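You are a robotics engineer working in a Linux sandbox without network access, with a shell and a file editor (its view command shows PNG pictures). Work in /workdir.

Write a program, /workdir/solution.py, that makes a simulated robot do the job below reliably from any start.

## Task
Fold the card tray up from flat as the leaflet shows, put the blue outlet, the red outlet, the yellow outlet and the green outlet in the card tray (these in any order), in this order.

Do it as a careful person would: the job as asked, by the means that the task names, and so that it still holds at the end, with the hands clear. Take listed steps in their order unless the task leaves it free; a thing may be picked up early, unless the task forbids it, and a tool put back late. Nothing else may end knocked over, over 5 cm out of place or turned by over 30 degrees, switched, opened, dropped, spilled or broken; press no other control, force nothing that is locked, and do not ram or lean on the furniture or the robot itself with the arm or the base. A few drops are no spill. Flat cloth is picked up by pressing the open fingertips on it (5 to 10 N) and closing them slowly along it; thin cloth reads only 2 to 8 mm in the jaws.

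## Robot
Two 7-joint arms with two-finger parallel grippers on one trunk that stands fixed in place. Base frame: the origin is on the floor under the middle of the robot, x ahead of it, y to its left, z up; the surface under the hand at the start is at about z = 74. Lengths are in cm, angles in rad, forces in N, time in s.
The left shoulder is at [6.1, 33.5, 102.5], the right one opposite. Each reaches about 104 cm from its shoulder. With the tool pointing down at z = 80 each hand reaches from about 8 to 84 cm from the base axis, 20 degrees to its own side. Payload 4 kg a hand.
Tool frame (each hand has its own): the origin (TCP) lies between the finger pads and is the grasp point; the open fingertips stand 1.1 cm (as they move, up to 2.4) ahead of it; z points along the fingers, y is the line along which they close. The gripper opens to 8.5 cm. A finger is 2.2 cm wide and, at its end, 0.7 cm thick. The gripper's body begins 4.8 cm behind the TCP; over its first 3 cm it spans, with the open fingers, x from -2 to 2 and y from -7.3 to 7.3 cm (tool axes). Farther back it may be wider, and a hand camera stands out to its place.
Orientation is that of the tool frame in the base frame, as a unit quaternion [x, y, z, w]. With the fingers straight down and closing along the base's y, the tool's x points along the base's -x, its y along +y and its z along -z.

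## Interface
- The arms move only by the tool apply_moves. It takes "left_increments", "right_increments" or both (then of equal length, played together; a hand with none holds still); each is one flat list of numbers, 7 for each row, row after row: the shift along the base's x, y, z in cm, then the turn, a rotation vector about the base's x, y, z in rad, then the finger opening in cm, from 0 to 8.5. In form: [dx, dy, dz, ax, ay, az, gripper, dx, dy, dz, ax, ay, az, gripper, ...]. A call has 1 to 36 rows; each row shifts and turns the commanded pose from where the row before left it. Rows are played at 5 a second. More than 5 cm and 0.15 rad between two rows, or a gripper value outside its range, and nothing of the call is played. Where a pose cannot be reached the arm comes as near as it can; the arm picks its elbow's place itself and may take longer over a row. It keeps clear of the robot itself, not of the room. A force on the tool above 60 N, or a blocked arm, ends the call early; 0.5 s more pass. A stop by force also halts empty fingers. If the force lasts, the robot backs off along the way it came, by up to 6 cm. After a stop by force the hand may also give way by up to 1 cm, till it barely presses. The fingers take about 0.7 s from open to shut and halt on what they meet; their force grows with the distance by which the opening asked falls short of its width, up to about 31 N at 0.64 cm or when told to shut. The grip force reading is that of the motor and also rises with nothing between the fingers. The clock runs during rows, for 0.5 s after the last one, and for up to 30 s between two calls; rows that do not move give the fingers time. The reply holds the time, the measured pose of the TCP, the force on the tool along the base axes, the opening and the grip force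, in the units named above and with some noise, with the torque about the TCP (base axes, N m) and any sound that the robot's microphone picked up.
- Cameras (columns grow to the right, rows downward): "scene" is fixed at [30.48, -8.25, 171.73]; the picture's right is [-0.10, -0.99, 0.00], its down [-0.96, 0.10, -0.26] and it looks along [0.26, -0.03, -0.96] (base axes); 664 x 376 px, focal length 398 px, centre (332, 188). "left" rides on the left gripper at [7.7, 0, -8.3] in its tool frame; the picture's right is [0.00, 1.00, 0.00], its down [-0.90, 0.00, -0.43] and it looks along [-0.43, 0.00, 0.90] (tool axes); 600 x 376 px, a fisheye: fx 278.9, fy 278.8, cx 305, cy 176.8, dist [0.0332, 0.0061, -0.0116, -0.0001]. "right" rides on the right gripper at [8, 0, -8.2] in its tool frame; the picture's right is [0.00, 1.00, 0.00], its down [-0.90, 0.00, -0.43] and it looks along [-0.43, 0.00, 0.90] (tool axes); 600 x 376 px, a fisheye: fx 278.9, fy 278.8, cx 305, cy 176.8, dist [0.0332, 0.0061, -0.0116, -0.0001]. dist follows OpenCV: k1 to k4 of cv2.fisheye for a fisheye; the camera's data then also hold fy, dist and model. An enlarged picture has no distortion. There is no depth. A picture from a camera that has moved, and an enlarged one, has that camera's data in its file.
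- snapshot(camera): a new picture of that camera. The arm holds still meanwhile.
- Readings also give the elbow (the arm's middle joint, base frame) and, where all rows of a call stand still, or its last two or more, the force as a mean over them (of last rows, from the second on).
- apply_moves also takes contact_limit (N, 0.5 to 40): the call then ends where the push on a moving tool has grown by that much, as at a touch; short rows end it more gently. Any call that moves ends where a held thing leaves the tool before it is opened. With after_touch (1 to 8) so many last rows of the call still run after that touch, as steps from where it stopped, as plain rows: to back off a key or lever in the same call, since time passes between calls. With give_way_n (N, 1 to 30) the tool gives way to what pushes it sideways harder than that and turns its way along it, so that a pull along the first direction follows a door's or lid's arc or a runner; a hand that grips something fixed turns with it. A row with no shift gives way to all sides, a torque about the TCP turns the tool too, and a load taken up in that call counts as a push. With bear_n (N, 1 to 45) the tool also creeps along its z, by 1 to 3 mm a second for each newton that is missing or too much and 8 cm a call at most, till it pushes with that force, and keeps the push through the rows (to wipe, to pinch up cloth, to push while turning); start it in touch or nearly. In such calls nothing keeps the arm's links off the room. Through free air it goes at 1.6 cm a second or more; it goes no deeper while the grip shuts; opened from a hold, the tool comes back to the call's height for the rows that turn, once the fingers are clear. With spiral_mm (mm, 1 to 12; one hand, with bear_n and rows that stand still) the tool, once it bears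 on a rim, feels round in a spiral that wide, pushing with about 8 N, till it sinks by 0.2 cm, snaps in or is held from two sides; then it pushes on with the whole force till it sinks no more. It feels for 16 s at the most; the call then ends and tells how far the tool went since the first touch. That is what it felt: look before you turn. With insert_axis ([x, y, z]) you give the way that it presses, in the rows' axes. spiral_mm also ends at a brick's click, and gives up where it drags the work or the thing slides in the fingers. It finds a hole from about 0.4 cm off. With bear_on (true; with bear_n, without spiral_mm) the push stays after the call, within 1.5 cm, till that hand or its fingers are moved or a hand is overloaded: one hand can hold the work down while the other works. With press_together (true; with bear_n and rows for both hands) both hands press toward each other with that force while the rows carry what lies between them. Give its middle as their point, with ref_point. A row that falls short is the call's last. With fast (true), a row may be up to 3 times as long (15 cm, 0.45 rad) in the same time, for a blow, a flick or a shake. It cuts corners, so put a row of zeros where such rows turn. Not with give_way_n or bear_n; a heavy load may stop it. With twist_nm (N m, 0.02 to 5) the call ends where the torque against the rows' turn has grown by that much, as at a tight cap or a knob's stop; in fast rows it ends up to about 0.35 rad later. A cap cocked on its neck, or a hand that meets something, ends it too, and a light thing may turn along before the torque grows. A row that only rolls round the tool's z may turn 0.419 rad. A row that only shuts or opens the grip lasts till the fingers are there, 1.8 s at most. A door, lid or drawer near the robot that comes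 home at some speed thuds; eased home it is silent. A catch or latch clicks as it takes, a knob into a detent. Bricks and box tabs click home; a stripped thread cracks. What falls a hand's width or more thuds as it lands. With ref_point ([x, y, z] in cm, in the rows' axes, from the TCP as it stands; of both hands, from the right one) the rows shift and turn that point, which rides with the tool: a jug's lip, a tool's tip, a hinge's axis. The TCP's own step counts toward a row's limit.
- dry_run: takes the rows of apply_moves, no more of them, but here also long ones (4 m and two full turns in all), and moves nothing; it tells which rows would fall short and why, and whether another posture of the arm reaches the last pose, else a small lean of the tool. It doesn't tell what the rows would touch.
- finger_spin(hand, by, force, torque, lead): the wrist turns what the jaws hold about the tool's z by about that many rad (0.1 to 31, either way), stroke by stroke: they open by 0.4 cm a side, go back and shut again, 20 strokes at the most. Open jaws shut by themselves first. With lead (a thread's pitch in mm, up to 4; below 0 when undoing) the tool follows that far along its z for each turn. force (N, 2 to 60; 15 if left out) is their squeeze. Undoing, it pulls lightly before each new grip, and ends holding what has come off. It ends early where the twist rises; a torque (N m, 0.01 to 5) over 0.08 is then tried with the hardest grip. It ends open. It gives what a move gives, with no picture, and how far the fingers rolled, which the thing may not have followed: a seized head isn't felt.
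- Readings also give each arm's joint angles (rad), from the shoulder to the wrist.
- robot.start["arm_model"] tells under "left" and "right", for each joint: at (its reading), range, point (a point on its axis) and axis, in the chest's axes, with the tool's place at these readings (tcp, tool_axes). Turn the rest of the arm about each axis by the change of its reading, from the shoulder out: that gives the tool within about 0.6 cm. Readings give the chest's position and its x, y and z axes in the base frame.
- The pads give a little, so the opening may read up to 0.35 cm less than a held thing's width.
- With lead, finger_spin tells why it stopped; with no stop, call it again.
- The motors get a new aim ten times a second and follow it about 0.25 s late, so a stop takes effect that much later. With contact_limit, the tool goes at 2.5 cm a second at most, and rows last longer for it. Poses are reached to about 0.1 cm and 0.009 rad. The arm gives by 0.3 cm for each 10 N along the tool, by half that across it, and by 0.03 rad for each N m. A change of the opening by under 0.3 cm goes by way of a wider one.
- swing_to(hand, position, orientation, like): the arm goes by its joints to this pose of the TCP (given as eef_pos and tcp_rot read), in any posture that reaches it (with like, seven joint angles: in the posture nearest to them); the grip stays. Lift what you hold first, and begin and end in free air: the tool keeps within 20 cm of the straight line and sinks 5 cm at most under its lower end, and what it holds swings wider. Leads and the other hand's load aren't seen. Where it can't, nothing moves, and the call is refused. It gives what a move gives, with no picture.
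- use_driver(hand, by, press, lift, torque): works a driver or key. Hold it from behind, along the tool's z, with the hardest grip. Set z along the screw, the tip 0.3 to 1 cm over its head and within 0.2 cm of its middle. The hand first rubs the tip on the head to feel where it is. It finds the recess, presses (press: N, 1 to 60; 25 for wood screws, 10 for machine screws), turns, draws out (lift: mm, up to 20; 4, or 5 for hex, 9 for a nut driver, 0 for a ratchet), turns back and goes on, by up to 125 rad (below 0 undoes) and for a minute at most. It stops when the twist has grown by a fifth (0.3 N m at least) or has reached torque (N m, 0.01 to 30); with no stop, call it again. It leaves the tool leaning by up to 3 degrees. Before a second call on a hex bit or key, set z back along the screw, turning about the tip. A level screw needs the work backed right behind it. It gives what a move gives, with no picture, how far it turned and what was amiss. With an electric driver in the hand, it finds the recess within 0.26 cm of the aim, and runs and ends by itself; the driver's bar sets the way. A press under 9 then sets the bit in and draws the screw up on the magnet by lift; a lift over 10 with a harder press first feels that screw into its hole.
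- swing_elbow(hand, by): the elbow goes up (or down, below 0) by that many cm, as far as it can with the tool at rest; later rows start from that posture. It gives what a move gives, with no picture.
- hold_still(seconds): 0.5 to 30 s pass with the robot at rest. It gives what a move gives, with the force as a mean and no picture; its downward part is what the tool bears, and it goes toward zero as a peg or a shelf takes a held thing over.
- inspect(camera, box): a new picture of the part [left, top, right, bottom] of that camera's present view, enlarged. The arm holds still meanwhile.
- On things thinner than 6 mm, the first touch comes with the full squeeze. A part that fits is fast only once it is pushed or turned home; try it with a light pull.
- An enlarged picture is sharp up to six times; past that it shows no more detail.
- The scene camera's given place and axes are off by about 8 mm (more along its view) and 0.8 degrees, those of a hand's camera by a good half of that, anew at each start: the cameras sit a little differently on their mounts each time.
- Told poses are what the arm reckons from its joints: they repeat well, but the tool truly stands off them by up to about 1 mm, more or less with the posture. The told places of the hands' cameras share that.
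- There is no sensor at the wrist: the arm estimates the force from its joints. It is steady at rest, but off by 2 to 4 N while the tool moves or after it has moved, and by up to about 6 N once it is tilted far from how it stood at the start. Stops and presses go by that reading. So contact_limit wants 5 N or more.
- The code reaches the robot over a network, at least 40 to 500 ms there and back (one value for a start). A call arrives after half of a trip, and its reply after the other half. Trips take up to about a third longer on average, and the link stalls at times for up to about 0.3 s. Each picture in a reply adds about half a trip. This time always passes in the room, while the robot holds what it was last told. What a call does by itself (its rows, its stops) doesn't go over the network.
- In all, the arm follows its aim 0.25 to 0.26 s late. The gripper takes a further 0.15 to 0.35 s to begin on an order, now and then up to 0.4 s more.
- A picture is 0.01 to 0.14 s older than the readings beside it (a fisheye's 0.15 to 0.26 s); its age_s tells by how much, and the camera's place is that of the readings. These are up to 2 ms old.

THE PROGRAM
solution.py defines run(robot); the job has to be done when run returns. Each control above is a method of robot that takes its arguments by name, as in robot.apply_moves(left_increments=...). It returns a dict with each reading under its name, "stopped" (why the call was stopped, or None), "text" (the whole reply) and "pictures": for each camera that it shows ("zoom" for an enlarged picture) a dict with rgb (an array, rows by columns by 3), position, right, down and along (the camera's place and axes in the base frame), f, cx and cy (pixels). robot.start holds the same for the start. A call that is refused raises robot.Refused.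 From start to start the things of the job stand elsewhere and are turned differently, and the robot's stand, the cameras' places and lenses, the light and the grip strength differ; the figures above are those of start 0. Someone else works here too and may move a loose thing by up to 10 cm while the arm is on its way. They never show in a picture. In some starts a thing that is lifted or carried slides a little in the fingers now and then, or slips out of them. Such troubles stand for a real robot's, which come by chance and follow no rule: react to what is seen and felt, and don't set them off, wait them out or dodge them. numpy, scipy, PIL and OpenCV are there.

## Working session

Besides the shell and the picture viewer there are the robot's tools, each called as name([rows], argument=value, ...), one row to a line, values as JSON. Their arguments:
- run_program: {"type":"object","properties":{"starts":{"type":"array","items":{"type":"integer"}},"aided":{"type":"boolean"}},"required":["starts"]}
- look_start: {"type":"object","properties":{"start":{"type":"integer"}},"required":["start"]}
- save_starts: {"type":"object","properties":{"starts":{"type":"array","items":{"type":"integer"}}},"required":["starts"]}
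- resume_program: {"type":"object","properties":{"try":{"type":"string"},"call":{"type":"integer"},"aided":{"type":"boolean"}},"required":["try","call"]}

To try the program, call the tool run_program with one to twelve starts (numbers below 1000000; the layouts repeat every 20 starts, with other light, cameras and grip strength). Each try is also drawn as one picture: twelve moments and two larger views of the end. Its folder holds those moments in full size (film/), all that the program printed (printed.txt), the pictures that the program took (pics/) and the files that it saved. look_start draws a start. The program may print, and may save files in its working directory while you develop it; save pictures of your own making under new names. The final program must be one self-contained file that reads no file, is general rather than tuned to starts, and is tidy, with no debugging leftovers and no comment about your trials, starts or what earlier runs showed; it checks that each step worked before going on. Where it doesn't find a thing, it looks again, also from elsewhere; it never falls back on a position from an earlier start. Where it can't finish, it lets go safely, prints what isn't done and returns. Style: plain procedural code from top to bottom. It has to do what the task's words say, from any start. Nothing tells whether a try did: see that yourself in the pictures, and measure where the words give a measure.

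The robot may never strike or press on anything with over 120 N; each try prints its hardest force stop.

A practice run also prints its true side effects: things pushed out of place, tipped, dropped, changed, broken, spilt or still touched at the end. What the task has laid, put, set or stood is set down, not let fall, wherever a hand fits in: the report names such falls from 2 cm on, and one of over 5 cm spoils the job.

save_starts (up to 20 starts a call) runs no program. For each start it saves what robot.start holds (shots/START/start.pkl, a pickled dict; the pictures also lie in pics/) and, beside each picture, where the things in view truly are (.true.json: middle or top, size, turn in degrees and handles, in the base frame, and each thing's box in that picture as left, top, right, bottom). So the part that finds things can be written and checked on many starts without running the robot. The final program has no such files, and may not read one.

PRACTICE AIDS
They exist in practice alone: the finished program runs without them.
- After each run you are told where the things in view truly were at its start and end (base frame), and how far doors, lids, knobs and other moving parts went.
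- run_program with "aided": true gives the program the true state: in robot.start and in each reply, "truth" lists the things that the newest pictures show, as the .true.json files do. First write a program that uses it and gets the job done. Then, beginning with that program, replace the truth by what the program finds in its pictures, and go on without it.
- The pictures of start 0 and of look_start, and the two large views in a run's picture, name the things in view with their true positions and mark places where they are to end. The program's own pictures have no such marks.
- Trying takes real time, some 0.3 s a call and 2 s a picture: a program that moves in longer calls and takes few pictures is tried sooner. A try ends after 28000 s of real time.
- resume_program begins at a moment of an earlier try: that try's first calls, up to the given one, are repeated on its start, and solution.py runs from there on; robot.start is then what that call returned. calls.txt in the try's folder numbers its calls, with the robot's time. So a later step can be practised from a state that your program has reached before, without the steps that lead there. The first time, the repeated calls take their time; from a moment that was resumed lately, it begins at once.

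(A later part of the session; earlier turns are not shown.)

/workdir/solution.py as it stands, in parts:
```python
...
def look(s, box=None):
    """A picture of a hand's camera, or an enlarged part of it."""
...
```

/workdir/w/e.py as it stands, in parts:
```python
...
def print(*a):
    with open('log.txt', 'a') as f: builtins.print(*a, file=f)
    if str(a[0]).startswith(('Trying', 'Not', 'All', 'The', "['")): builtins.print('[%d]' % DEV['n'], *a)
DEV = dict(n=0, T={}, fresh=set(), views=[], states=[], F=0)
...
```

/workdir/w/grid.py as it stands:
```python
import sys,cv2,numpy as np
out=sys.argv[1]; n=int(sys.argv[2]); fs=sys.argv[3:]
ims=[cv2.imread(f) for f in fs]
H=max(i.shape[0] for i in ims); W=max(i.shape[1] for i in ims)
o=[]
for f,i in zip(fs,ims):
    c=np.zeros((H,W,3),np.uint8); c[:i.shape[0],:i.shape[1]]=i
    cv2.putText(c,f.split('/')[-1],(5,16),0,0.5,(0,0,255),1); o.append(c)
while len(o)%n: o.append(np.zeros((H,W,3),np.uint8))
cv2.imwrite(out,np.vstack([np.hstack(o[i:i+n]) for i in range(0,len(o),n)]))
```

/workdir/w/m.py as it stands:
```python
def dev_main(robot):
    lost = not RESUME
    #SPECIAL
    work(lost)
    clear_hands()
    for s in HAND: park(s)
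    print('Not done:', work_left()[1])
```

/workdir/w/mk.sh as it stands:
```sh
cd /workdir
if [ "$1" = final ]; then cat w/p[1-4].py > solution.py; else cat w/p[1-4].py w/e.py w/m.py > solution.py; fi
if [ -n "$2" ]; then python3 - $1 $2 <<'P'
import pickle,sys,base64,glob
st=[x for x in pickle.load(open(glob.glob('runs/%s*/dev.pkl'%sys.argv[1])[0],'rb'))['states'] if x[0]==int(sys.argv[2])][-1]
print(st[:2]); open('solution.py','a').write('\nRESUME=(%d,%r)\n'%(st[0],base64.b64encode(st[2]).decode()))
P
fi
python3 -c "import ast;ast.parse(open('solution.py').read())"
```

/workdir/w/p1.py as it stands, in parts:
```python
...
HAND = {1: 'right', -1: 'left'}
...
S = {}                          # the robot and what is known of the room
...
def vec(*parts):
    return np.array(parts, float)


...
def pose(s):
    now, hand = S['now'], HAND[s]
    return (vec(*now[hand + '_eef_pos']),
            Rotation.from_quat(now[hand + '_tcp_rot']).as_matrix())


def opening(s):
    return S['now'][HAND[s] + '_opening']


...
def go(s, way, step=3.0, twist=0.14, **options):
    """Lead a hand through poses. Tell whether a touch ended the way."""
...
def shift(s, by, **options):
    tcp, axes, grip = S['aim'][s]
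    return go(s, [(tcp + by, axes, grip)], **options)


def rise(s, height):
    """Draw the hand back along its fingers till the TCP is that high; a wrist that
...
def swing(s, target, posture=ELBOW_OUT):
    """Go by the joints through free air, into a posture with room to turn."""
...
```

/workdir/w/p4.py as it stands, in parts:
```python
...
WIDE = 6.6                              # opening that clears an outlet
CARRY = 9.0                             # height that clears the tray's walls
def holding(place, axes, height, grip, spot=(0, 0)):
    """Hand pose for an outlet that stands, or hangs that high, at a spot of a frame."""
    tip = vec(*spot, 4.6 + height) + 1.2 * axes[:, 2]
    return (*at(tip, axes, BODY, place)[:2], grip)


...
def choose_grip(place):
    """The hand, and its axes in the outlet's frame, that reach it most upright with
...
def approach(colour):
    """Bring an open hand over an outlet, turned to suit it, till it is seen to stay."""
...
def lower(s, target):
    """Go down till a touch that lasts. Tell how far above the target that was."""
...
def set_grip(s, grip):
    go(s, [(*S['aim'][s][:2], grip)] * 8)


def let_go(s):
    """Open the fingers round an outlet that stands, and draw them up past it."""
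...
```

```bash
cd /workdir; sed -n '/close_end(1/,/stow/p' runs/043_start55/log.txt | cut -c1-150 | head -40; echo; head -28 runs/043_start56/log.txt | cut -c1-150; echo; head -20 runs/043_start59/log.txt | cut -c1-150; for d in runs/043_*; do echo $d; grep -E "force|STOP|short|reach|heard|Trying" $d/log.txt | cut -c1-120; done
```

```text
== [199] t=510 close_end(1, 0.6699999999999999)
  see+1 [42.6, 2.9, -90.9] err[0.09, 0.1, 0.11] LBE=84 LFE=84 RBE=85 RFE=86
  see+1 [42.6, 2.9, -90.9] err[0.09, 0.1, 0.1] BW=83 FW=82 LBE=84 LFE=84 RBE=85 RFE=86
   pinned [-3.94 -0.05  0.62] [-0.1, 0.9, -0.7, 2.0, 0.6, 0.3, -2.5]
   pinch 0.27
   pinch 0.32
  see+1 [42.7, 2.8, -91.0] err[0.06, 0.09, 0.01] BW=88 FW=88 LBE=84 LFE=84 RBE=85 RFE=86
== [224] t=562 raise_end(1, 0.6699999999999999)
   angle ('end', 1) 36
== [240] t=598 roll_end(1,)
  see+1 [42.8, 2.6, -91.1] err[0.12, -0.03, -0.13] FW=86 LBE=84 LFE=84 RBE=90 RFE=90 RIW=109 ROW=90 RWT=70
   angle ('end', 1) 90
Trying again, since the tabs are not in their slots
== [273] t=692 close_end(1, 0.8200000000000001)
  see-1 [42.7, 2.6, -91.1] err[0.0, 0.04, -0.11] LBE=84 LFE=84 RBE=90 RFE=90 RIW=109 ROW=90 RWT=70
   pinned [-3.98  0.05  0.59] [-0.1, 0.9, -0.7, 2.0, 0.5, 0.3, -2.4]
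== [283] t=714 roll_end(1,)
   [293] heard: click, click
  see+1 [42.9, 2.5, -91.2] err[0.07, -0.08, -0.25] FW=86 LBE=84 LFE=84 RBE=90 RFE=90 RIW=92 ROW=90 RWT=87
   angle ('end', 1) 90
== [305] t=770 close_end(-1, 0.6699999999999999)
  see-1 [42.8, 2.6, -91.1] err[-0.01, 0.04, -0.06] FW=86 LBE=84 LFE=84 RBE=90 RFE=90 RIW=92 ROW=90 RWT=87
  see-1 [42.8, 2.6, -91.1] err[-0.03, 0.03, -0.14] BW=86 FW=86 LBE=84 LFE=84 RBE=90 RFE=90 RIW=92 ROW=90 RWT=87
   pinned [3.9  0.02 0.62] [0.0, 0.9, -0.7, 2.0, 0.6, 0.3, -2.6]
== [317] t=792 raise_end(-1, 0.6699999999999999)
   angle ('end', -1) 36
== [333] t=828 roll_end(-1,)
   [336] STOP stopped in row 32 (left hand): the held thing left the tool; the commanded pose is now the
   [344] heard: click, click
  see-1 [43.0, 2.9, -90.8] err[0.04, 0.11, 0.2] LBE=90 LFE=90 LIW=91 LOW=90 LWT=88 RBE=90 RFE=90 RIW=92 ROW=90 RWT=87
   angle ('end', -1) 90
== [356] t=889 stow('yellow',)

  cal [ 0.42 -0.27 -1.26  0.23 -0.14  0.15] [ 0.24 -0.25 -0.    0.54  0.03  0.39] err[0.07, 0.03, -0.31] 
== [48] t=77 fold_wall(-1, -1, 0.6)
  see-1 [42.8, -9.7, -117.3] err[0.08, 0.02, -0.31] 
  see-1 [42.8, -9.7, -117.3] err[-0.01, 0.02, -0.29] 
   pinned [2.53 2.94 0.28] [-0.5, 1.1, -1.2, 2.2, 1.6, 0.8, -2.2]
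  see-1 [43.0, -9.5, -117.7] err[-0.03, 0.05, 0.25] FW=88 LFE=-15 RFE=-15
   angle ('wall', -1) 84
  see-1 [43.0, -9.6, -117.8] err[0.07, 0.03, 0.25] LFE=-15 RFE=-15
   pinch 0.29
  see-1 [43.0, -1.6, -104.9] err[0.14, -0.05, 0.14] LFE=-15 RFE=-15
== [98] t=207 fold_wall(1, 1, 0.6)
  see+1 [43.1, -1.6, -105.2] err[0.19, 0.03, -0.24] LFE=-15 RFE=-15
  see+1 [43.1, -1.6, -105.2] err[0.18, 0.12, -0.23] BW=1 FW=88 LFE=-15 RFE=-15
   pinned [-2.49 -3.05  0.3 ] [-0.2, 1.2, -1.2, 1.9, 1.2, 0.8, -1.2]
  see+1 [43.1, -1.8, -104.9] err[0.05, 0.02, 0.1] BW=1 FW=88 LFE=-14 RFE=-14
   angle ('wall', 1) 0
Trying again, since the long wall stands at only 0 degrees
== [142] t=325 fold_wall(-1, 1, 0.75)
  see-1 [43.1, -1.8, -104.9] err[0.13, -0.03, 0.13] LFE=-14 RFE=-14
  see-1 [43.1, -1.8, -104.9] err[0.14, -0.02, 0.15] BW=1 FW=88 LFE=-14 RFE=-14
   pinned [ 2.42 -3.06  0.3 ] [-0.1, 0.9, -0.9, 2.1, 1.6, 0.5, -2.2]
  see-1 [43.0, -1.5, -104.5] err[0.0, -0.04, -0.52] BW=87 FW=88 LBE=-13 LFE=-14 RBE=-13 RFE=-14
   angle ('wall', 1) 84
== [175] t=409 fold_ears(1,)
  see+1 [43.0, -1.5, -104.3] err[0.01, 0.06, -0.27] LBE=-13 LFE=-14 RBE=-13 RFE=-14
  see+1 [43.1, -1.6, -104.4] err[0.05, 0.15, -0.42] BW=87 FW=87 LBE=-13 LFE=-14 RBE=-13 RFE=-14
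   pinned [-3.93 -0.05  0.62] [-0.1, 1.0, -0.8, 1.8, 0.5, 0.5, -2.2]
  see+1 [43.2, -1.7, -104.8] err[0.14, 0.06, 0.17] BW=83 FW=82 LBE=-13 LFE=-14 RBE=86 RFE=86

  cal [ 0.44  0.46 -0.82 -0.29  0.57  0.27] [ 0.    0.32 -0.2   0.62  0.02  0.14] err[-0.1, 0.12, -0.24] 
== [48] t=74 fold_wall(-1, -1, 0.6)
  see-1 [36.7, 7.6, -66.3] err[-0.15, 0.22, -0.25] 
  see-1 [36.6, 7.6, -66.3] err[-0.17, 0.23, -0.3] 
   pinned [2.62 2.98 0.27] [0.0, 1.2, -1.2, 1.7, 1.1, 0.8, -1.1]
  see-1 [36.9, 7.9, -66.7] err[-0.2, 0.23, 0.34] FW=87 LFE=-13 RFE=-13
   angle ('wall', -1) 84
== [81] t=156 fold_wall(-1, 1, 0.6)
  see-1 [36.9, 7.8, -66.7] err[-0.12, 0.17, 0.27] LFE=-13 RFE=-13
  see-1 [36.9, 7.8, -66.8] err[-0.12, 0.2, 0.24] FW=87 LFE=-13 RFE=-13
   pinned [ 2.54 -2.97  0.26] [0.0, 1.1, -1.1, 1.9, 1.1, 0.7, -1.2]
  see-1 [36.9, 8.0, -66.4] err[-0.14, 0.22, 0.6] BW=90 FW=87 LBE=-25 LFE=-13 RBE=-25 RFE=-13
   angle ('wall', 1) 84
  see+1 [36.9, 7.8, -66.5] err[-0.11, 0.11, 0.49] LBE=-25 LFE=-13 RBE=-25 RFE=-13
   pinch 0.27
  see+1 [45.3, 14.0, -89.9] err[-0.11, 0.09, 0.13] LBE=-25 LFE=-13 RBE=-25 RFE=-13
== [131] t=277 fold_ears(1,)
  see+1 [45.3, 14.0, -89.8] err[-0.13, 0.08, 0.16] LBE=-25 LFE=-13 RBE=-25 RFE=-13
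  see+1 [45.3, 14.0, -89.9] err[-0.11, 0.11, 0.07] BW=90 FW=87 LBE=-25 LFE=-13 RBE=-25 RFE=-13
   pinned [-4.    0.02  0.63] [-0.5, 0.9, -0.8, 2.0, 0.6, 0.4, -2.2]
runs/043_start40
   [250] heard: click, click
   [300] heard: click, click
runs/043_start55
Trying again, since the tabs are not in their slots
   [293] heard: click, click
   [336] STOP stopped in row 32 (left hand): the held thing left the tool; the commanded pose is now the
   [344] heard: click, click
runs/043_start56
Trying again, since the long wall stands at only 0 degrees
   [295] heard: click, click
   [346] heard: click, click
runs/043_start57
   [266] heard: click, click
   [316] heard: click, click
runs/043_start58
   [267] heard: click, click
   [317] heard: click, click
   [354] right hand out of reach, approached as far as the arm can: row 2 (row 2: joint 4 at its end (1 is at the should
runs/043_start59
   [251] heard: click, click
   [301] heard: click, click
```

```bash
cd /workdir; grep -n -A12 "stow('yellow'" runs/040_start60/log.txt | head -30 | cut -c1-220; sed -n '345,358p' runs/040_start60/calls.txt; grep -A8 "stow(" runs/043_start58/log.txt | cut -c1-250 | head -40
```

```text
62:== [336] t=908 stow('yellow',)
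63-  exam yellow 1 [71.9, -20.3, 78.5] err [0.03, -0.08] 0.5 q7 2.8
64-  exam yellow 1 [71.9, -20.3, 76.1] err [0.04, -0.09] -1.9 q7 2.4
65-   [349] lower -0.04 g6.64 [2.3, 1.0, 1.0]
66-   [352] STOP stopped in row 8 (right hand): the held thing left the tool; the commanded pose is now the
67-Trying again, since the outlet slipped out of the fingers
68-== [378] t=983 stow('blue',)
69-  exam blue -1 [69.7, 12.0, 45.8] err [0.02, -0.14] -0.2 q7 2.8
70-   [387] left hand out of reach, approached as far as the arm can: row 4 (row 4: joint 7 at its end (1 is at the shoulder); short by 1.2 cm and 0.105 rad)
71-  exam blue -1 [69.8, 12.0, 45.4] err [0.03, -0.16] -0.6 q7 3.1
72-   [392] left hand out of reach, approached as far as the arm can: row 1 (row 1: joint 7 at its end (1 is at the shoulder); short by 1.4 cm and 0.052 rad)
73-Trying again, since the left hand fell short of its aim
74-   [394] left hand out of reach, approached as far as the arm can: row 1 (row 1: joint 7 at its end (1 is at the shoulder); short by 1.6 cm and 0.0 rad)
345 929.0 s snapshot
346 930.6 s hold_still
347 931.0 s inspect
348 932.4 s apply_moves
349 935.5 s apply_moves
350 938.5 s apply_moves
351 940.6 s apply_moves
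352 943.0 s apply_moves
353 945.9 s apply_moves
354 946.9 s apply_moves
355 949.0 s swing_to
356 950.6 s apply_moves
357 954.2 s swing_to
358 955.2 s apply_moves
== [329] t=783 stow('green',)
  exam green 1 [63.7, -10.9, 115.7] err [0.16, 0.13] -0.3 q7 2.4
  exam green 1 [63.7, -10.9, 117.8] err [0.14, 0.13] 1.8 q7 2.7
   [343] lower -0.04 g6.60 [0.4, -0.4, 1.1]
  see+1 [41.4, 26.8, -100.1] err[0.08, 0.19, -0.09] BW=87 FW=86 LIW=90 LOW=90 LWT=89 RBE=90 RFE=90 RIW=94 ROW=90 RWT=86
   [350] lower 0.80 g5.05 [-0.4, -1.4, 3.0]
   [354] right hand out of reach, approached as far as the arm can: row 2 (row 2: joint 4 at its end (1 is at the shoulder); short by 0.8 cm and 0.0 rad)
  see+1 [41.4, 26.7, -100.0] err[0.09, 0.15, -0.04] BW=87 FW=86 LBE=90 LIW=90 LOW=90 LWT=89 RBE=90 RIW=94 ROW=90 RWT=86
== [356] t=836 stow('blue',)
  exam blue -1 [62.1, 11.9, 44.1] err [0.19, 0.02] 0.1 q7 2.3
  exam blue -1 [62.0, 11.9, 44.5] err [0.1, -0.02] 0.5 q7 0.0
   [370] lower -0.11 g6.60 [0.9, -0.2, 1.1]
  see-1 [41.3, 26.5, -100.1] err[-0.03, -0.12, -0.08] BW=87 FW=86 LBE=90 LFE=90 LIW=90 LOW=90 LWT=89 RIW=94 ROW=90 RWT=86
   [377] lower 0.83 g5.05 [-0.3, 0.1, 1.7]
  see-1 [41.3, 26.5, -100.2] err[0.04, -0.09, -0.18] BW=87 FW=86 LFE=90 LIW=90 LOW=90 LWT=89 RFE=90 RIW=94 ROW=90 RWT=86
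== [383] t=886 stow('red',)
  exam red -1 [61.9, 23.3, 170.4] err [0.12, 0.05] 0.4 q7 2.4
  exam red -1 [61.9, 23.3, 170.5] err [0.05, 0.07] 0.5 q7 1.2
   [395] lower -0.03 g6.63 [0.1, -0.4, 0.9]
  see-1 [41.3, 26.5, -100.1] err[0.0, -0.11, -0.11] BW=87 FW=86 LIW=90 LOW=90 LWT=89 RBE=90 RFE=90 RIW=94 ROW=90 RWT=86
   [402] lower 0.82 g5.02 [-0.7, -0.4, 1.2]
  see-1 [41.3, 26.5, -100.2] err[0.02, -0.1, -0.23] BW=87 FW=86 LFE=90 LIW=90 LOW=90 LWT=89 RFE=90 RIW=94 ROW=90 RWT=86
== [408] t=933 stow('yellow',)
  exam yellow -1 [60.6, 33.6, 86.1] err [0.13, 0.0] -0.9 q7 2.2
  exam yellow -1 [60.6, 33.6, 86.4] err [0.16, 0.03] -0.6 q7 2.5
   [420] lower -0.06 g6.63 [0.4, -0.8, 0.2]
  see-1 [41.5, 26.7, -100.1] err[0.15, 0.06, -0.11] BW=87 FW=86 LIW=90 LOW=90 LWT=89 RBE=90 RFE=90 RIW=94 ROW=90 RWT=86
   [427] lower 0.82 g5.02 [-0.4, 0.2, 0.3]
  see-1 [41.4, 26.6, -100.1] err[0.11, -0.03, -0.12] BW=87 FW=86 LBE=90 LIW=90 LOW=90 LWT=89 RBE=90 RIW=94 ROW=90 RWT=86
Not done: []
```

```bash
cd /workdir; for d in runs/03[89]_* runs/04[0-3]_*; do echo -n "$d: "; grep -h " lower " $d/log.txt 2>/dev/null | awk '{printf "%s/%s ", $3, $4}'; echo; done; cat runs/040_start60/printed.txt | head -20 | cut -c1-300
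```

```text
runs/038_start41: -0.01/g6.60 0.83/g5.01 0.03/g6.60 0.78/g5.01 -0.01/g6.64 0.81/g5.01 0.01/g6.60 0.89/g5.04 
runs/038_start47: -0.11/g6.63 0.74/g5.00 0.02/g6.60 0.85/g5.00 0.03/g6.63 0.88/g5.00 -0.04/g6.63 0.78/g5.00 
runs/038_start48: 
runs/039_start42: 0.09/g6.60 0.88/g5.00 -0.03/g6.60 0.82/g5.00 0.01/g6.63 0.82/g5.00 0.01/g6.60 0.89/g5.00 
runs/039_start43: 0.02/g6.60 0.81/g5.01 -0.08/g6.60 0.83/g5.01 -0.05/g6.60 0.79/g5.01 0.01/g6.63 0.82/g5.01 
runs/039_start44: -0.06/g6.64 0.78/g5.00 0.07/g6.61 0.91/g5.00 -0.02/g6.61 0.79/g5.00 -0.07/g6.61 0.75/g5.00 
runs/039_start48: -0.09/g6.64 0.76/g5.00 0.00/g6.60 0.88/g5.00 -0.02/g6.64 0.86/g5.00 0.08/g6.60 0.92/g5.00 
runs/040_start45: -0.04/g6.59 0.74/g5.00 0.00/g6.64 0.83/g5.00 -0.04/g6.59 0.87/g5.04 -0.05/g6.64 0.84/g5.00 
runs/040_start46: 
runs/040_start49: 0.02/g6.59 0.89/g5.00 0.03/g6.62 0.84/g5.00 0.01/g6.62 0.87/g5.00 0.01/g6.62 0.84/g5.00 
runs/040_start60: 0.05/g6.59 0.88/g5.05 -0.04/g6.64 
runs/041_start60: -0.07/g6.64 0.80/g5.00 -0.05/g6.59 5.72/g5.00 0.71/g5.00 -0.06/g6.59 0.83/g5.00 -0.13/g6.59 0.74/g5.00 
runs/042_start46: -0.06/g6.61 0.81/g5.02 -0.01/g6.65 0.79/g5.02 -0.14/g6.61 1.04/g5.02 0.15/g6.65 0.97/g5.02 
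runs/042_start50: 0.12/g6.60 1.49/g4.99 0.05/g6.60 0.90/g4.99 -0.02/g6.64 0.78/g4.99 -0.05/g6.64 1.36/g4.99 
runs/042_start51: -0.04/g6.64 0.83/g5.00 0.09/g6.64 0.98/g5.00 -0.04/g6.60 0.87/g5.00 -0.04/g6.64 0.86/g5.00 
runs/042_start52: -0.05/g6.63 0.76/g5.02 -0.02/g6.63 0.81/g5.02 0.02/g6.60 0.82/g5.02 -0.05/g6.60 0.80/g5.02 
runs/042_start53: -0.04/g6.66 0.79/g4.99 -0.04/g6.59 1.10/g4.99 0.12/g6.59 0.95/g4.99 -0.03/g6.59 0.85/g4.99 
runs/042_start54: 0.04/g6.59 0.87/g5.00 -0.01/g6.59 0.78/g5.04 -0.01/g6.63 0.82/g5.00 0.03/g6.63 0.83/g5.00 
runs/043_start40: 0.01/g6.61 0.88/g5.02 -0.01/g6.61 0.85/g5.02 -0.11/g6.61 0.79/g5.02 -0.06/g6.65 0.79/g5.05 
runs/043_start55: 0.11/g6.64 0.97/g5.04 0.08/g6.64 0.89/g5.00 0.00/g6.64 0.86/g5.00 -0.06/g6.64 0.80/g5.00 
runs/043_start56: 0.09/g6.59 0.90/g5.06 -0.02/g6.59 0.80/g4.99 -0.08/g6.66 0.77/g4.99 -0.07/g6.66 0.75/g4.99 
runs/043_start57: -0.10/g6.60 0.73/g5.01 -0.05/g6.60 0.81/g5.01 0.05/g6.60 0.86/g5.01 -0.07/g6.60 0.78/g5.01 
runs/043_start58: -0.04/g6.60 0.80/g5.05 -0.11/g6.60 0.83/g5.05 -0.03/g6.63 0.82/g5.02 -0.06/g6.63 0.82/g5.02 
runs/043_start59: -0.06/g6.60 1.44/g5.00 -0.09/g6.60 0.77/g5.00 0.02/g6.60 0.83/g5.00 0.11/g6.60 0.91/g5.00 
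[352] Trying again, since the outlet slipped out of the fingers
[392] Trying again, since the left hand fell short of its aim
[394] Trying again, since the left hand fell short of its aim
[396] Trying again, since the left hand fell short of its aim
[398] Trying again, since the left hand fell short of its aim
[403] Not done: ['put in the blue outlet', 'put in the red outlet', 'put in the yellow outlet']
```

View /workdir/runs/043_start58/film.png

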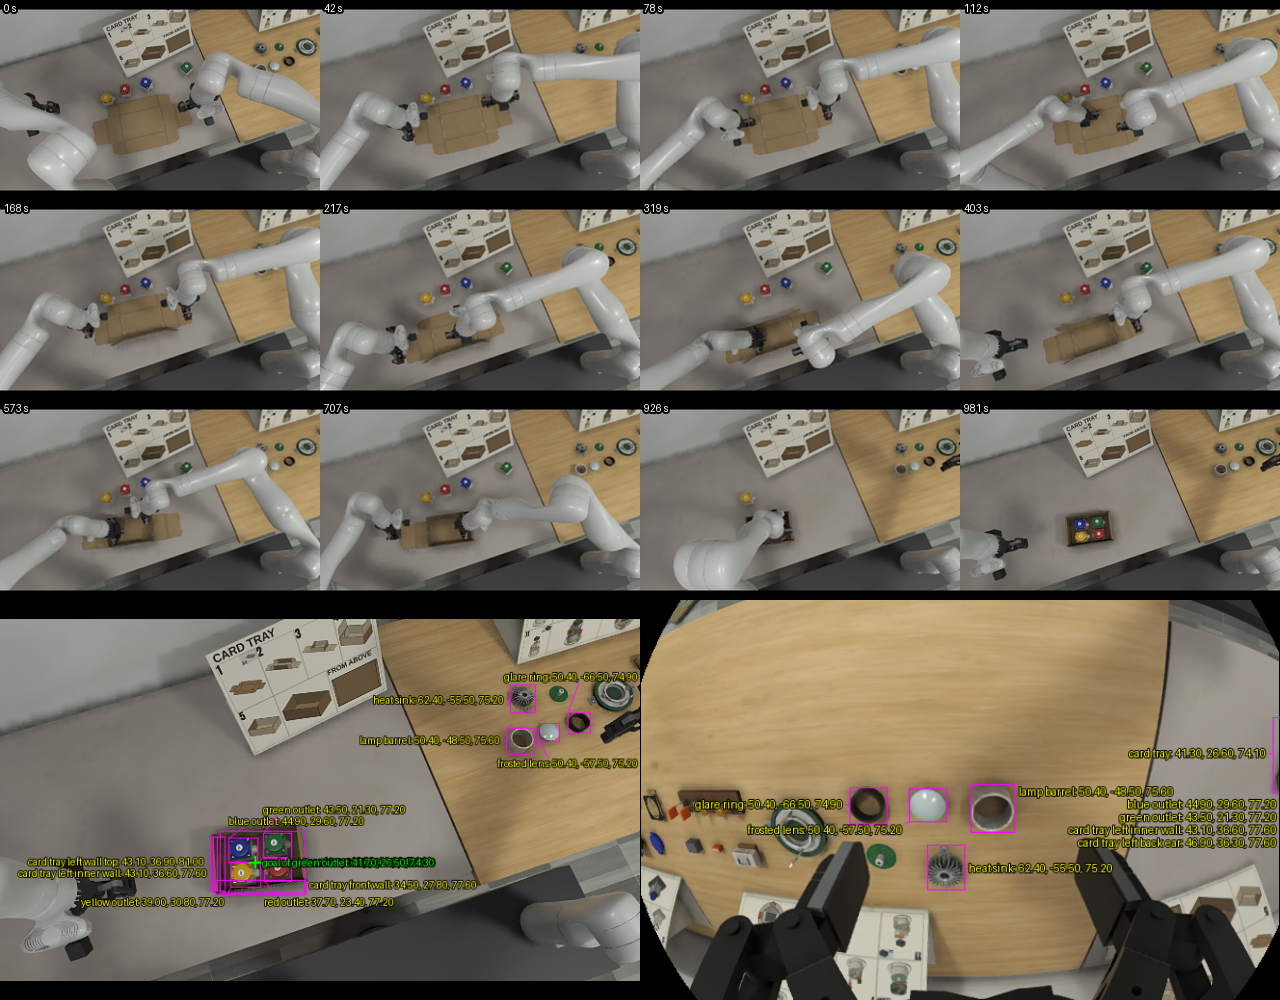

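```bash
cd /workdir
cat > w/sp.py <<'P'
def special():
    S.setdefault('views', [])
    s, place, axes, fallen = approach('yellow')
    place = place + [0, 0, 90]
    s2, axes = choose_grip(place)
    rise(s, 17); swing(s2, holding(place, axes, 9, WIDE)); s = s2
    print('The lower', lower(s, holding(place, axes, -2.2, WIDE)))
    set_grip(s, 0)
    S['load'] = (s, holding(place, axes, -2.2, 0))
    shift(s, CARRY * Z, step=1.5)
    up = S['aim'][s]
    for k in range(3):
        go(s, [(up[0] + vec(-4, -18, 0), up[1], 0)]); go(s, [up])
    print('The set down', lower(s, holding(place, axes, -3.0, 0)), opening(s))
    let_go(s)
P
cp w/m.py w/m0.py; python3 - <<'P'
s=open('/workdir/w/m0.py').read()
open('/workdir/w/m.py','w').write(open('/workdir/w/sp.py').read()+s.replace('#SPECIAL','return special()'))
P
sh w/mk.sh 040_start60 336; cp w/m0.py w/m.py
```

```text
(336, "stow('yellow',)")
```

resume_program(try="040_start60", call=336, aided=true)

```text
start 60: the program ran to its end; ended at 982 s after 29 calls; force stops 0; side effects: none; picture: runs/044_start60/film.png
truly, at the start (base frame, cm): card tray middle [49.2, -6.3, 74.1], turned -57.0 degrees; blue outlet middle [69.3, 11.7, 76.9], turned -44.0 degrees; card tray inside top [49.5, -6.0, 74.3], turned -57.0 degrees; red outlet middle [70.5, -10.8, 76.9], turned -93.0 degrees; yellow outlet middle [72.0, -19.6, 76.9], turned 168.0 degrees; green outlet middle [73.7, -30.9, 76.9], turned -110.0 degrees; card tray left back ear middle [50.1, 10.5, 74.1], turned to 0.0 degrees (shut 90.0, open 0.0); card tray left outer wall middle [41.4, 5.7, 74.1], turned to 0.0 degrees (shut 90.0, open 0.0); card tray left wall top middle [39.4, 8.8, 74.1], turned to 0.0 degrees (shut 90.0, open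 0.0); card tray back wall middle [57.6, -0.8, 74.1], turned to 0.0 degrees (shut 90.0, open 0.0); card tray left inner wall middle [37.3, 11.9, 74.1], turned to 0.0 degrees (shut 90.0, open 0.0); card tray right front ear middle [48.2, -23.0, 74.1], turned to 0.0 degrees (shut 90.0, open 0.0); card tray left front ear middle [33.5, -0.4, 74.1], turned to 0.0 degrees (shut 90.0, open 0.0); card tray right inner wall middle [61.0, -24.4, 74.1], turned to 0.0 degrees (shut 90.0, open 0.0); card tray right wall top middle [59.0, -21.3, 74.1], turned to 0.0 degrees (shut 90.0, open 0.0); card tray right outer wall middle [57.0, -18.2, 74.1], turned to 0.0 degrees (shut 90.0, open 0.0)
truly, at the end (base frame, cm): card tray middle [49.5, 0.6, 74.1], turned -76.0 degrees; blue outlet middle [69.3, 11.7, 76.9], turned -44.0 degrees; card tray inside top [49.9, 0.7, 74.3], turned -76.0 degrees; red outlet middle [70.5, -10.8, 76.9], turned -93.0 degrees; yellow outlet middle [72.0, -19.8, 76.9], turned 166.0 degrees; green outlet middle [53.5, -2.3, 77.2], turned -165.0 degrees; card tray leaflet middle [90.4, -11.5, 87.3], turned -92.0 degrees; card tray right back ear middle [55.8, -8.7, 77.6], turned to 89.6 degrees (shut 90.0, open 0.0); card tray right wall top middle [52.1, -9.6, 81.0], turned to 86.3 degrees (shut 90.0, open 0.0); card tray right outer wall middle [52.2, -9.9, 77.6], turned to 89.6 degrees (shut 90.0, open 0.0); card tray right inner wall middle [52.0, -9.2, 77.6], turned to 93.1 degrees (shut 90.0, open 0.0); card tray right front ear middle [48.3, -10.6, 77.6], turned to 89.6 degrees (shut 90.0, open 0.0); card tray back wall middle [56.1, 2.3, 77.6], turned to 86.6 degrees (shut 90.0, open 0.0); card tray front wall middle [42.8, -1.1, 77.6], turned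 to 86.0 degrees (shut 90.0, open 0.0); card tray left back ear middle [50.6, 11.7, 77.6], turned to 89.6 degrees (shut 90.0, open 0.0); card tray left wall top middle [46.9, 10.8, 81.0], turned to 86.9 degrees (shut 90.0, open 0.0)
truly, parts that move: card tray left back ear turns from 90 (shut) to 0 (open) degrees: 0 at the start, -27.9 to 144.1 on the way, 89.6 at the end; card tray left outer wall turns from 90 (shut) to 0 (open) degrees: 0 at the start, 0 to 90.4 on the way, 89.6 at the end; card tray left wall top turns from 90 (shut) to 0 (open) degrees: 0 at the start, -0.1 to 97.9 on the way, 86.9 at the end; card tray back wall turns from 90 (shut) to 0 (open) degrees: 0 at the start, 0 to 147.2 on the way, 86.6 at the end; card tray left inner wall turns from 90 (shut) to 0 (open) degrees: 0 at the start, 0 to 109.8 on the way, 92.5 at the end; card tray right front ear turns from 90 (shut) to 0 (open) degrees: 0 at the start, -27.2 to 144.3 on the way, 89.6 at the end; card tray left front ear turns from 90 (shut) to 0 (open) degrees: 0 at the start, -27.2 to 147 on the way, 89.6 at the end; card tray right inner wall turns from 90 (shut) to 0 (open) degrees: 0 at the start, 0 to 109.7 on the way, 93.1 at the end
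[352] The lower -0.06858511418244007
[362] The set down 4.101414885817562 5.0
```

```bash
cd /workdir; cat runs/044_start60/log.txt | cut -c1-200; tail -18 runs/044_start60/calls.txt; ls runs/044_start60/film; python3 w/grid.py w/a.png 2 runs/044_start60/film/1[01]*.png
```

```text
  exam yellow 1 [71.9, -20.3, 77.5] err [0.01, -0.08] -0.5 q7 2.6
  exam yellow 1 [71.9, -20.3, 77.2] err [0.06, -0.1] -0.8 q7 2.4
   [352] lower -0.07 g6.64 [1.4, 1.2, 2.4]
The lower -0.06858511418244007
   [362] lower 4.10 g5.00 [0.8, 0.8, 0.9]
The set down 4.101414885817562 5.0
348 931.7 s apply_moves
349 936.7 s swing_to
350 937.8 s apply_moves
351 946.7 s apply_moves
352 948.0 s apply_moves
353 951.0 s apply_moves
354 953.8 s apply_moves
355 956.1 s apply_moves
356 958.4 s apply_moves
357 960.6 s apply_moves
358 963.7 s apply_moves
359 966.1 s apply_moves
360 968.3 s apply_moves
361 973.3 s apply_moves
362 975.0 s apply_moves
363 977.9 s apply_moves
364 980.7 s apply_moves
365 982.0 s apply_moves
00_0s.png
01_51s.png
02_75s.png
03_118s.png
04_168s.png
05_216s.png
06_307s.png
07_387s.png
08_551s.png
09_759s.png
10_843s.png
11_982s.png
```

```bash
cd /workdir; cat > w/sp.py <<'P'
def rel(s, tag):
    look(s); t = DEV['T']['yellow outlet']
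    print('The', tag, round(S['now']['clock'], 1), ((vec(*t['centre']) - pose(s)[0]) @ pose(s)[1]).round(2), t.get('tilt'), opening(s), S['now'][HAND[s] + '_gripper_force'])
def special():
    S.setdefault('views', [])
    s, place, axes, fallen = approach('yellow')
    place = place + [0, 0, 90]
    s2, axes = choose_grip(place)
    rise(s, 17); swing(s2, holding(place, axes, 9, WIDE)); s = s2
    lower(s, holding(place, axes, -2.2, WIDE))
    set_grip(s, 0)
    rel(s, 'grip')
    S['load'] = (s, holding(place, axes, -2.2, 0))
    shift(s, CARRY * Z, step=1.5)
    rel(s, 'up')
    up = S['aim'][s]
    for k in range(3):
        go(s, [(up[0] + vec(-4, -18, 0), up[1], 0)]); rel(s, 'out'); go(s, [up]); rel(s, 'back')
    print('The set down', lower(s, holding(place, axes, -3.0, 0)), opening(s))
    rel(s, 'down')
    let_go(s)
P
cat > w/sp.sh <<'P'
cd /workdir; python3 - <<'Q'
s=open('/workdir/w/m0.py').read()
open('/workdir/w/m.py','w').write(open('/workdir/w/sp.py').read()+s.replace('#SPECIAL','return special()'))
Q
sh w/mk.sh $1 $2; cp w/m0.py w/m.py
P
sh w/sp.sh 040_start60 336
```

```text
(336, "stow('yellow',)")
```

resume_program(try="040_start60", call=336, aided=true)

```text
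start 60: the program ran to its end; ended at 998 s after 46 calls; force stops 0; side effects: none; picture: runs/045_start60/film.png
truly, at the start (base frame, cm): card tray middle [49.2, -6.3, 74.1], turned -57.0 degrees; blue outlet middle [69.3, 11.7, 76.9], turned -44.0 degrees; card tray inside top [49.5, -6.0, 74.3], turned -57.0 degrees; red outlet middle [70.5, -10.8, 76.9], turned -93.0 degrees; yellow outlet middle [72.0, -19.6, 76.9], turned 168.0 degrees; green outlet middle [73.7, -30.9, 76.9], turned -110.0 degrees; card tray left back ear middle [50.1, 10.5, 74.1], turned to 0.0 degrees (shut 90.0, open 0.0); card tray left outer wall middle [41.4, 5.7, 74.1], turned to 0.0 degrees (shut 90.0, open 0.0); card tray left wall top middle [39.4, 8.8, 74.1], turned to 0.0 degrees (shut 90.0, open 0.0); card tray back wall middle [57.6, -0.8, 74.1], turned to 0.0 degrees (shut 90.0, open 0.0); card tray left inner wall middle [37.3, 11.9, 74.1], turned to 0.0 degrees (shut 90.0, open 0.0); card tray right front ear middle [48.2, -23.0, 74.1], turned to 0.0 degrees (shut 90.0, open 0.0); card tray left front ear middle [33.5, -0.4, 74.1], turned to 0.0 degrees (shut 90.0, open 0.0); card tray right inner wall middle [61.0, -24.4, 74.1], turned to 0.0 degrees (shut 90.0, open 0.0); card tray right wall top middle [59.0, -21.3, 74.1], turned to 0.0 degrees (shut 90.0, open 0.0); card tray right outer wall middle [57.0, -18.2, 74.1], turned to 0.0 degrees (shut 90.0, open 0.0)
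truly, at the end (base frame, cm): card tray middle [49.5, 0.6, 74.1], turned -76.0 degrees; blue outlet middle [69.3, 11.7, 76.9], turned -44.0 degrees; card tray inside top [49.9, 0.7, 74.3], turned -76.0 degrees; red outlet middle [70.5, -10.8, 76.9], turned -93.0 degrees; yellow outlet middle [72.1, -19.6, 76.9], turned 166.0 degrees; green outlet middle [53.5, -2.3, 77.2], turned -165.0 degrees; card tray leaflet middle [90.4, -11.5, 87.3], turned -92.0 degrees; card tray right back ear middle [55.8, -8.7, 77.6], turned to 89.6 degrees (shut 90.0, open 0.0); card tray right wall top middle [52.1, -9.6, 81.0], turned to 86.3 degrees (shut 90.0, open 0.0); card tray right outer wall middle [52.2, -9.9, 77.6], turned to 89.6 degrees (shut 90.0, open 0.0); card tray right inner wall middle [52.0, -9.2, 77.6], turned to 93.1 degrees (shut 90.0, open 0.0); card tray right front ear middle [48.3, -10.6, 77.6], turned to 89.6 degrees (shut 90.0, open 0.0); card tray back wall middle [56.1, 2.3, 77.6], turned to 86.6 degrees (shut 90.0, open 0.0); card tray front wall middle [42.8, -1.1, 77.6], turned to 86.0 degrees (shut 90.0, open 0.0); card tray left wall top middle [46.9, 10.8, 81.0], turned to 86.9 degrees (shut 90.0, open 0.0); card tray left inner wall middle [47.0, 10.4, 77.6], turned to 92.5 degrees (shut 90.0, open 0.0)
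truly, parts that move: card tray left back ear turns from 90 (shut) to 0 (open) degrees: 0 at the start, 0 to 89.6 on the way, 89.6 at the end; card tray left outer wall turns from 90 (shut) to 0 (open) degrees: 0 at the start, 0 to 89.6 on the way, 89.6 at the end; card tray left wall top turns from 90 (shut) to 0 (open) degrees: 0 at the start, 0 to 86.9 on the way, 86.9 at the end; card tray back wall turns from 90 (shut) to 0 (open) degrees: 0 at the start, 0 to 86.6 on the way, 86.6 at the end; card tray left inner wall turns from 90 (shut) to 0 (open) degrees: 0 at the start, 0 to 92.5 on the way, 92.5 at the end; card tray right front ear turns from 90 (shut) to 0 (open) degrees: 0 at the start, 0 to 89.6 on the way, 89.6 at the end; card tray left front ear turns from 90 (shut) to 0 (open) degrees: 0 at the start, 0 to 89.6 on the way, 89.6 at the end; card tray right inner wall turns from 90 (shut) to 0 (open) degrees: 0 at the start, 0 to 93.1 on the way, 93.1 at the end
[355] The grip 951.4 [0.71 0.01 0.63] 0 5.0 40.3
[358] The up 955.4 [0.72 0.04 0.65] 0 5.0 40.5
[361] The out 959.5 [0.71 0.01 0.67] 0 5.0 40.8
[364] The back 964.4 [0.65 0.04 0.65] 0 5.0 40.3
[367] The out 968.6 [0.64 0.05 0.59] 0 5.0 39.9
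[370] The back 972.7 [0.66 0.01 0.58] 0 5.0 40.2
[373] The out 977.7 [ 0.66 -0.03  0.58] 0 5.0 40.4
[376] The back 982.0 [0.66 0.03 0.6 ] 0 5.0 40.9
[377] The set down 1.0714148858175605 5.0
[379] The down 991.1 [ 0.69 -0.    0.65] 0 5.0 40.3
```

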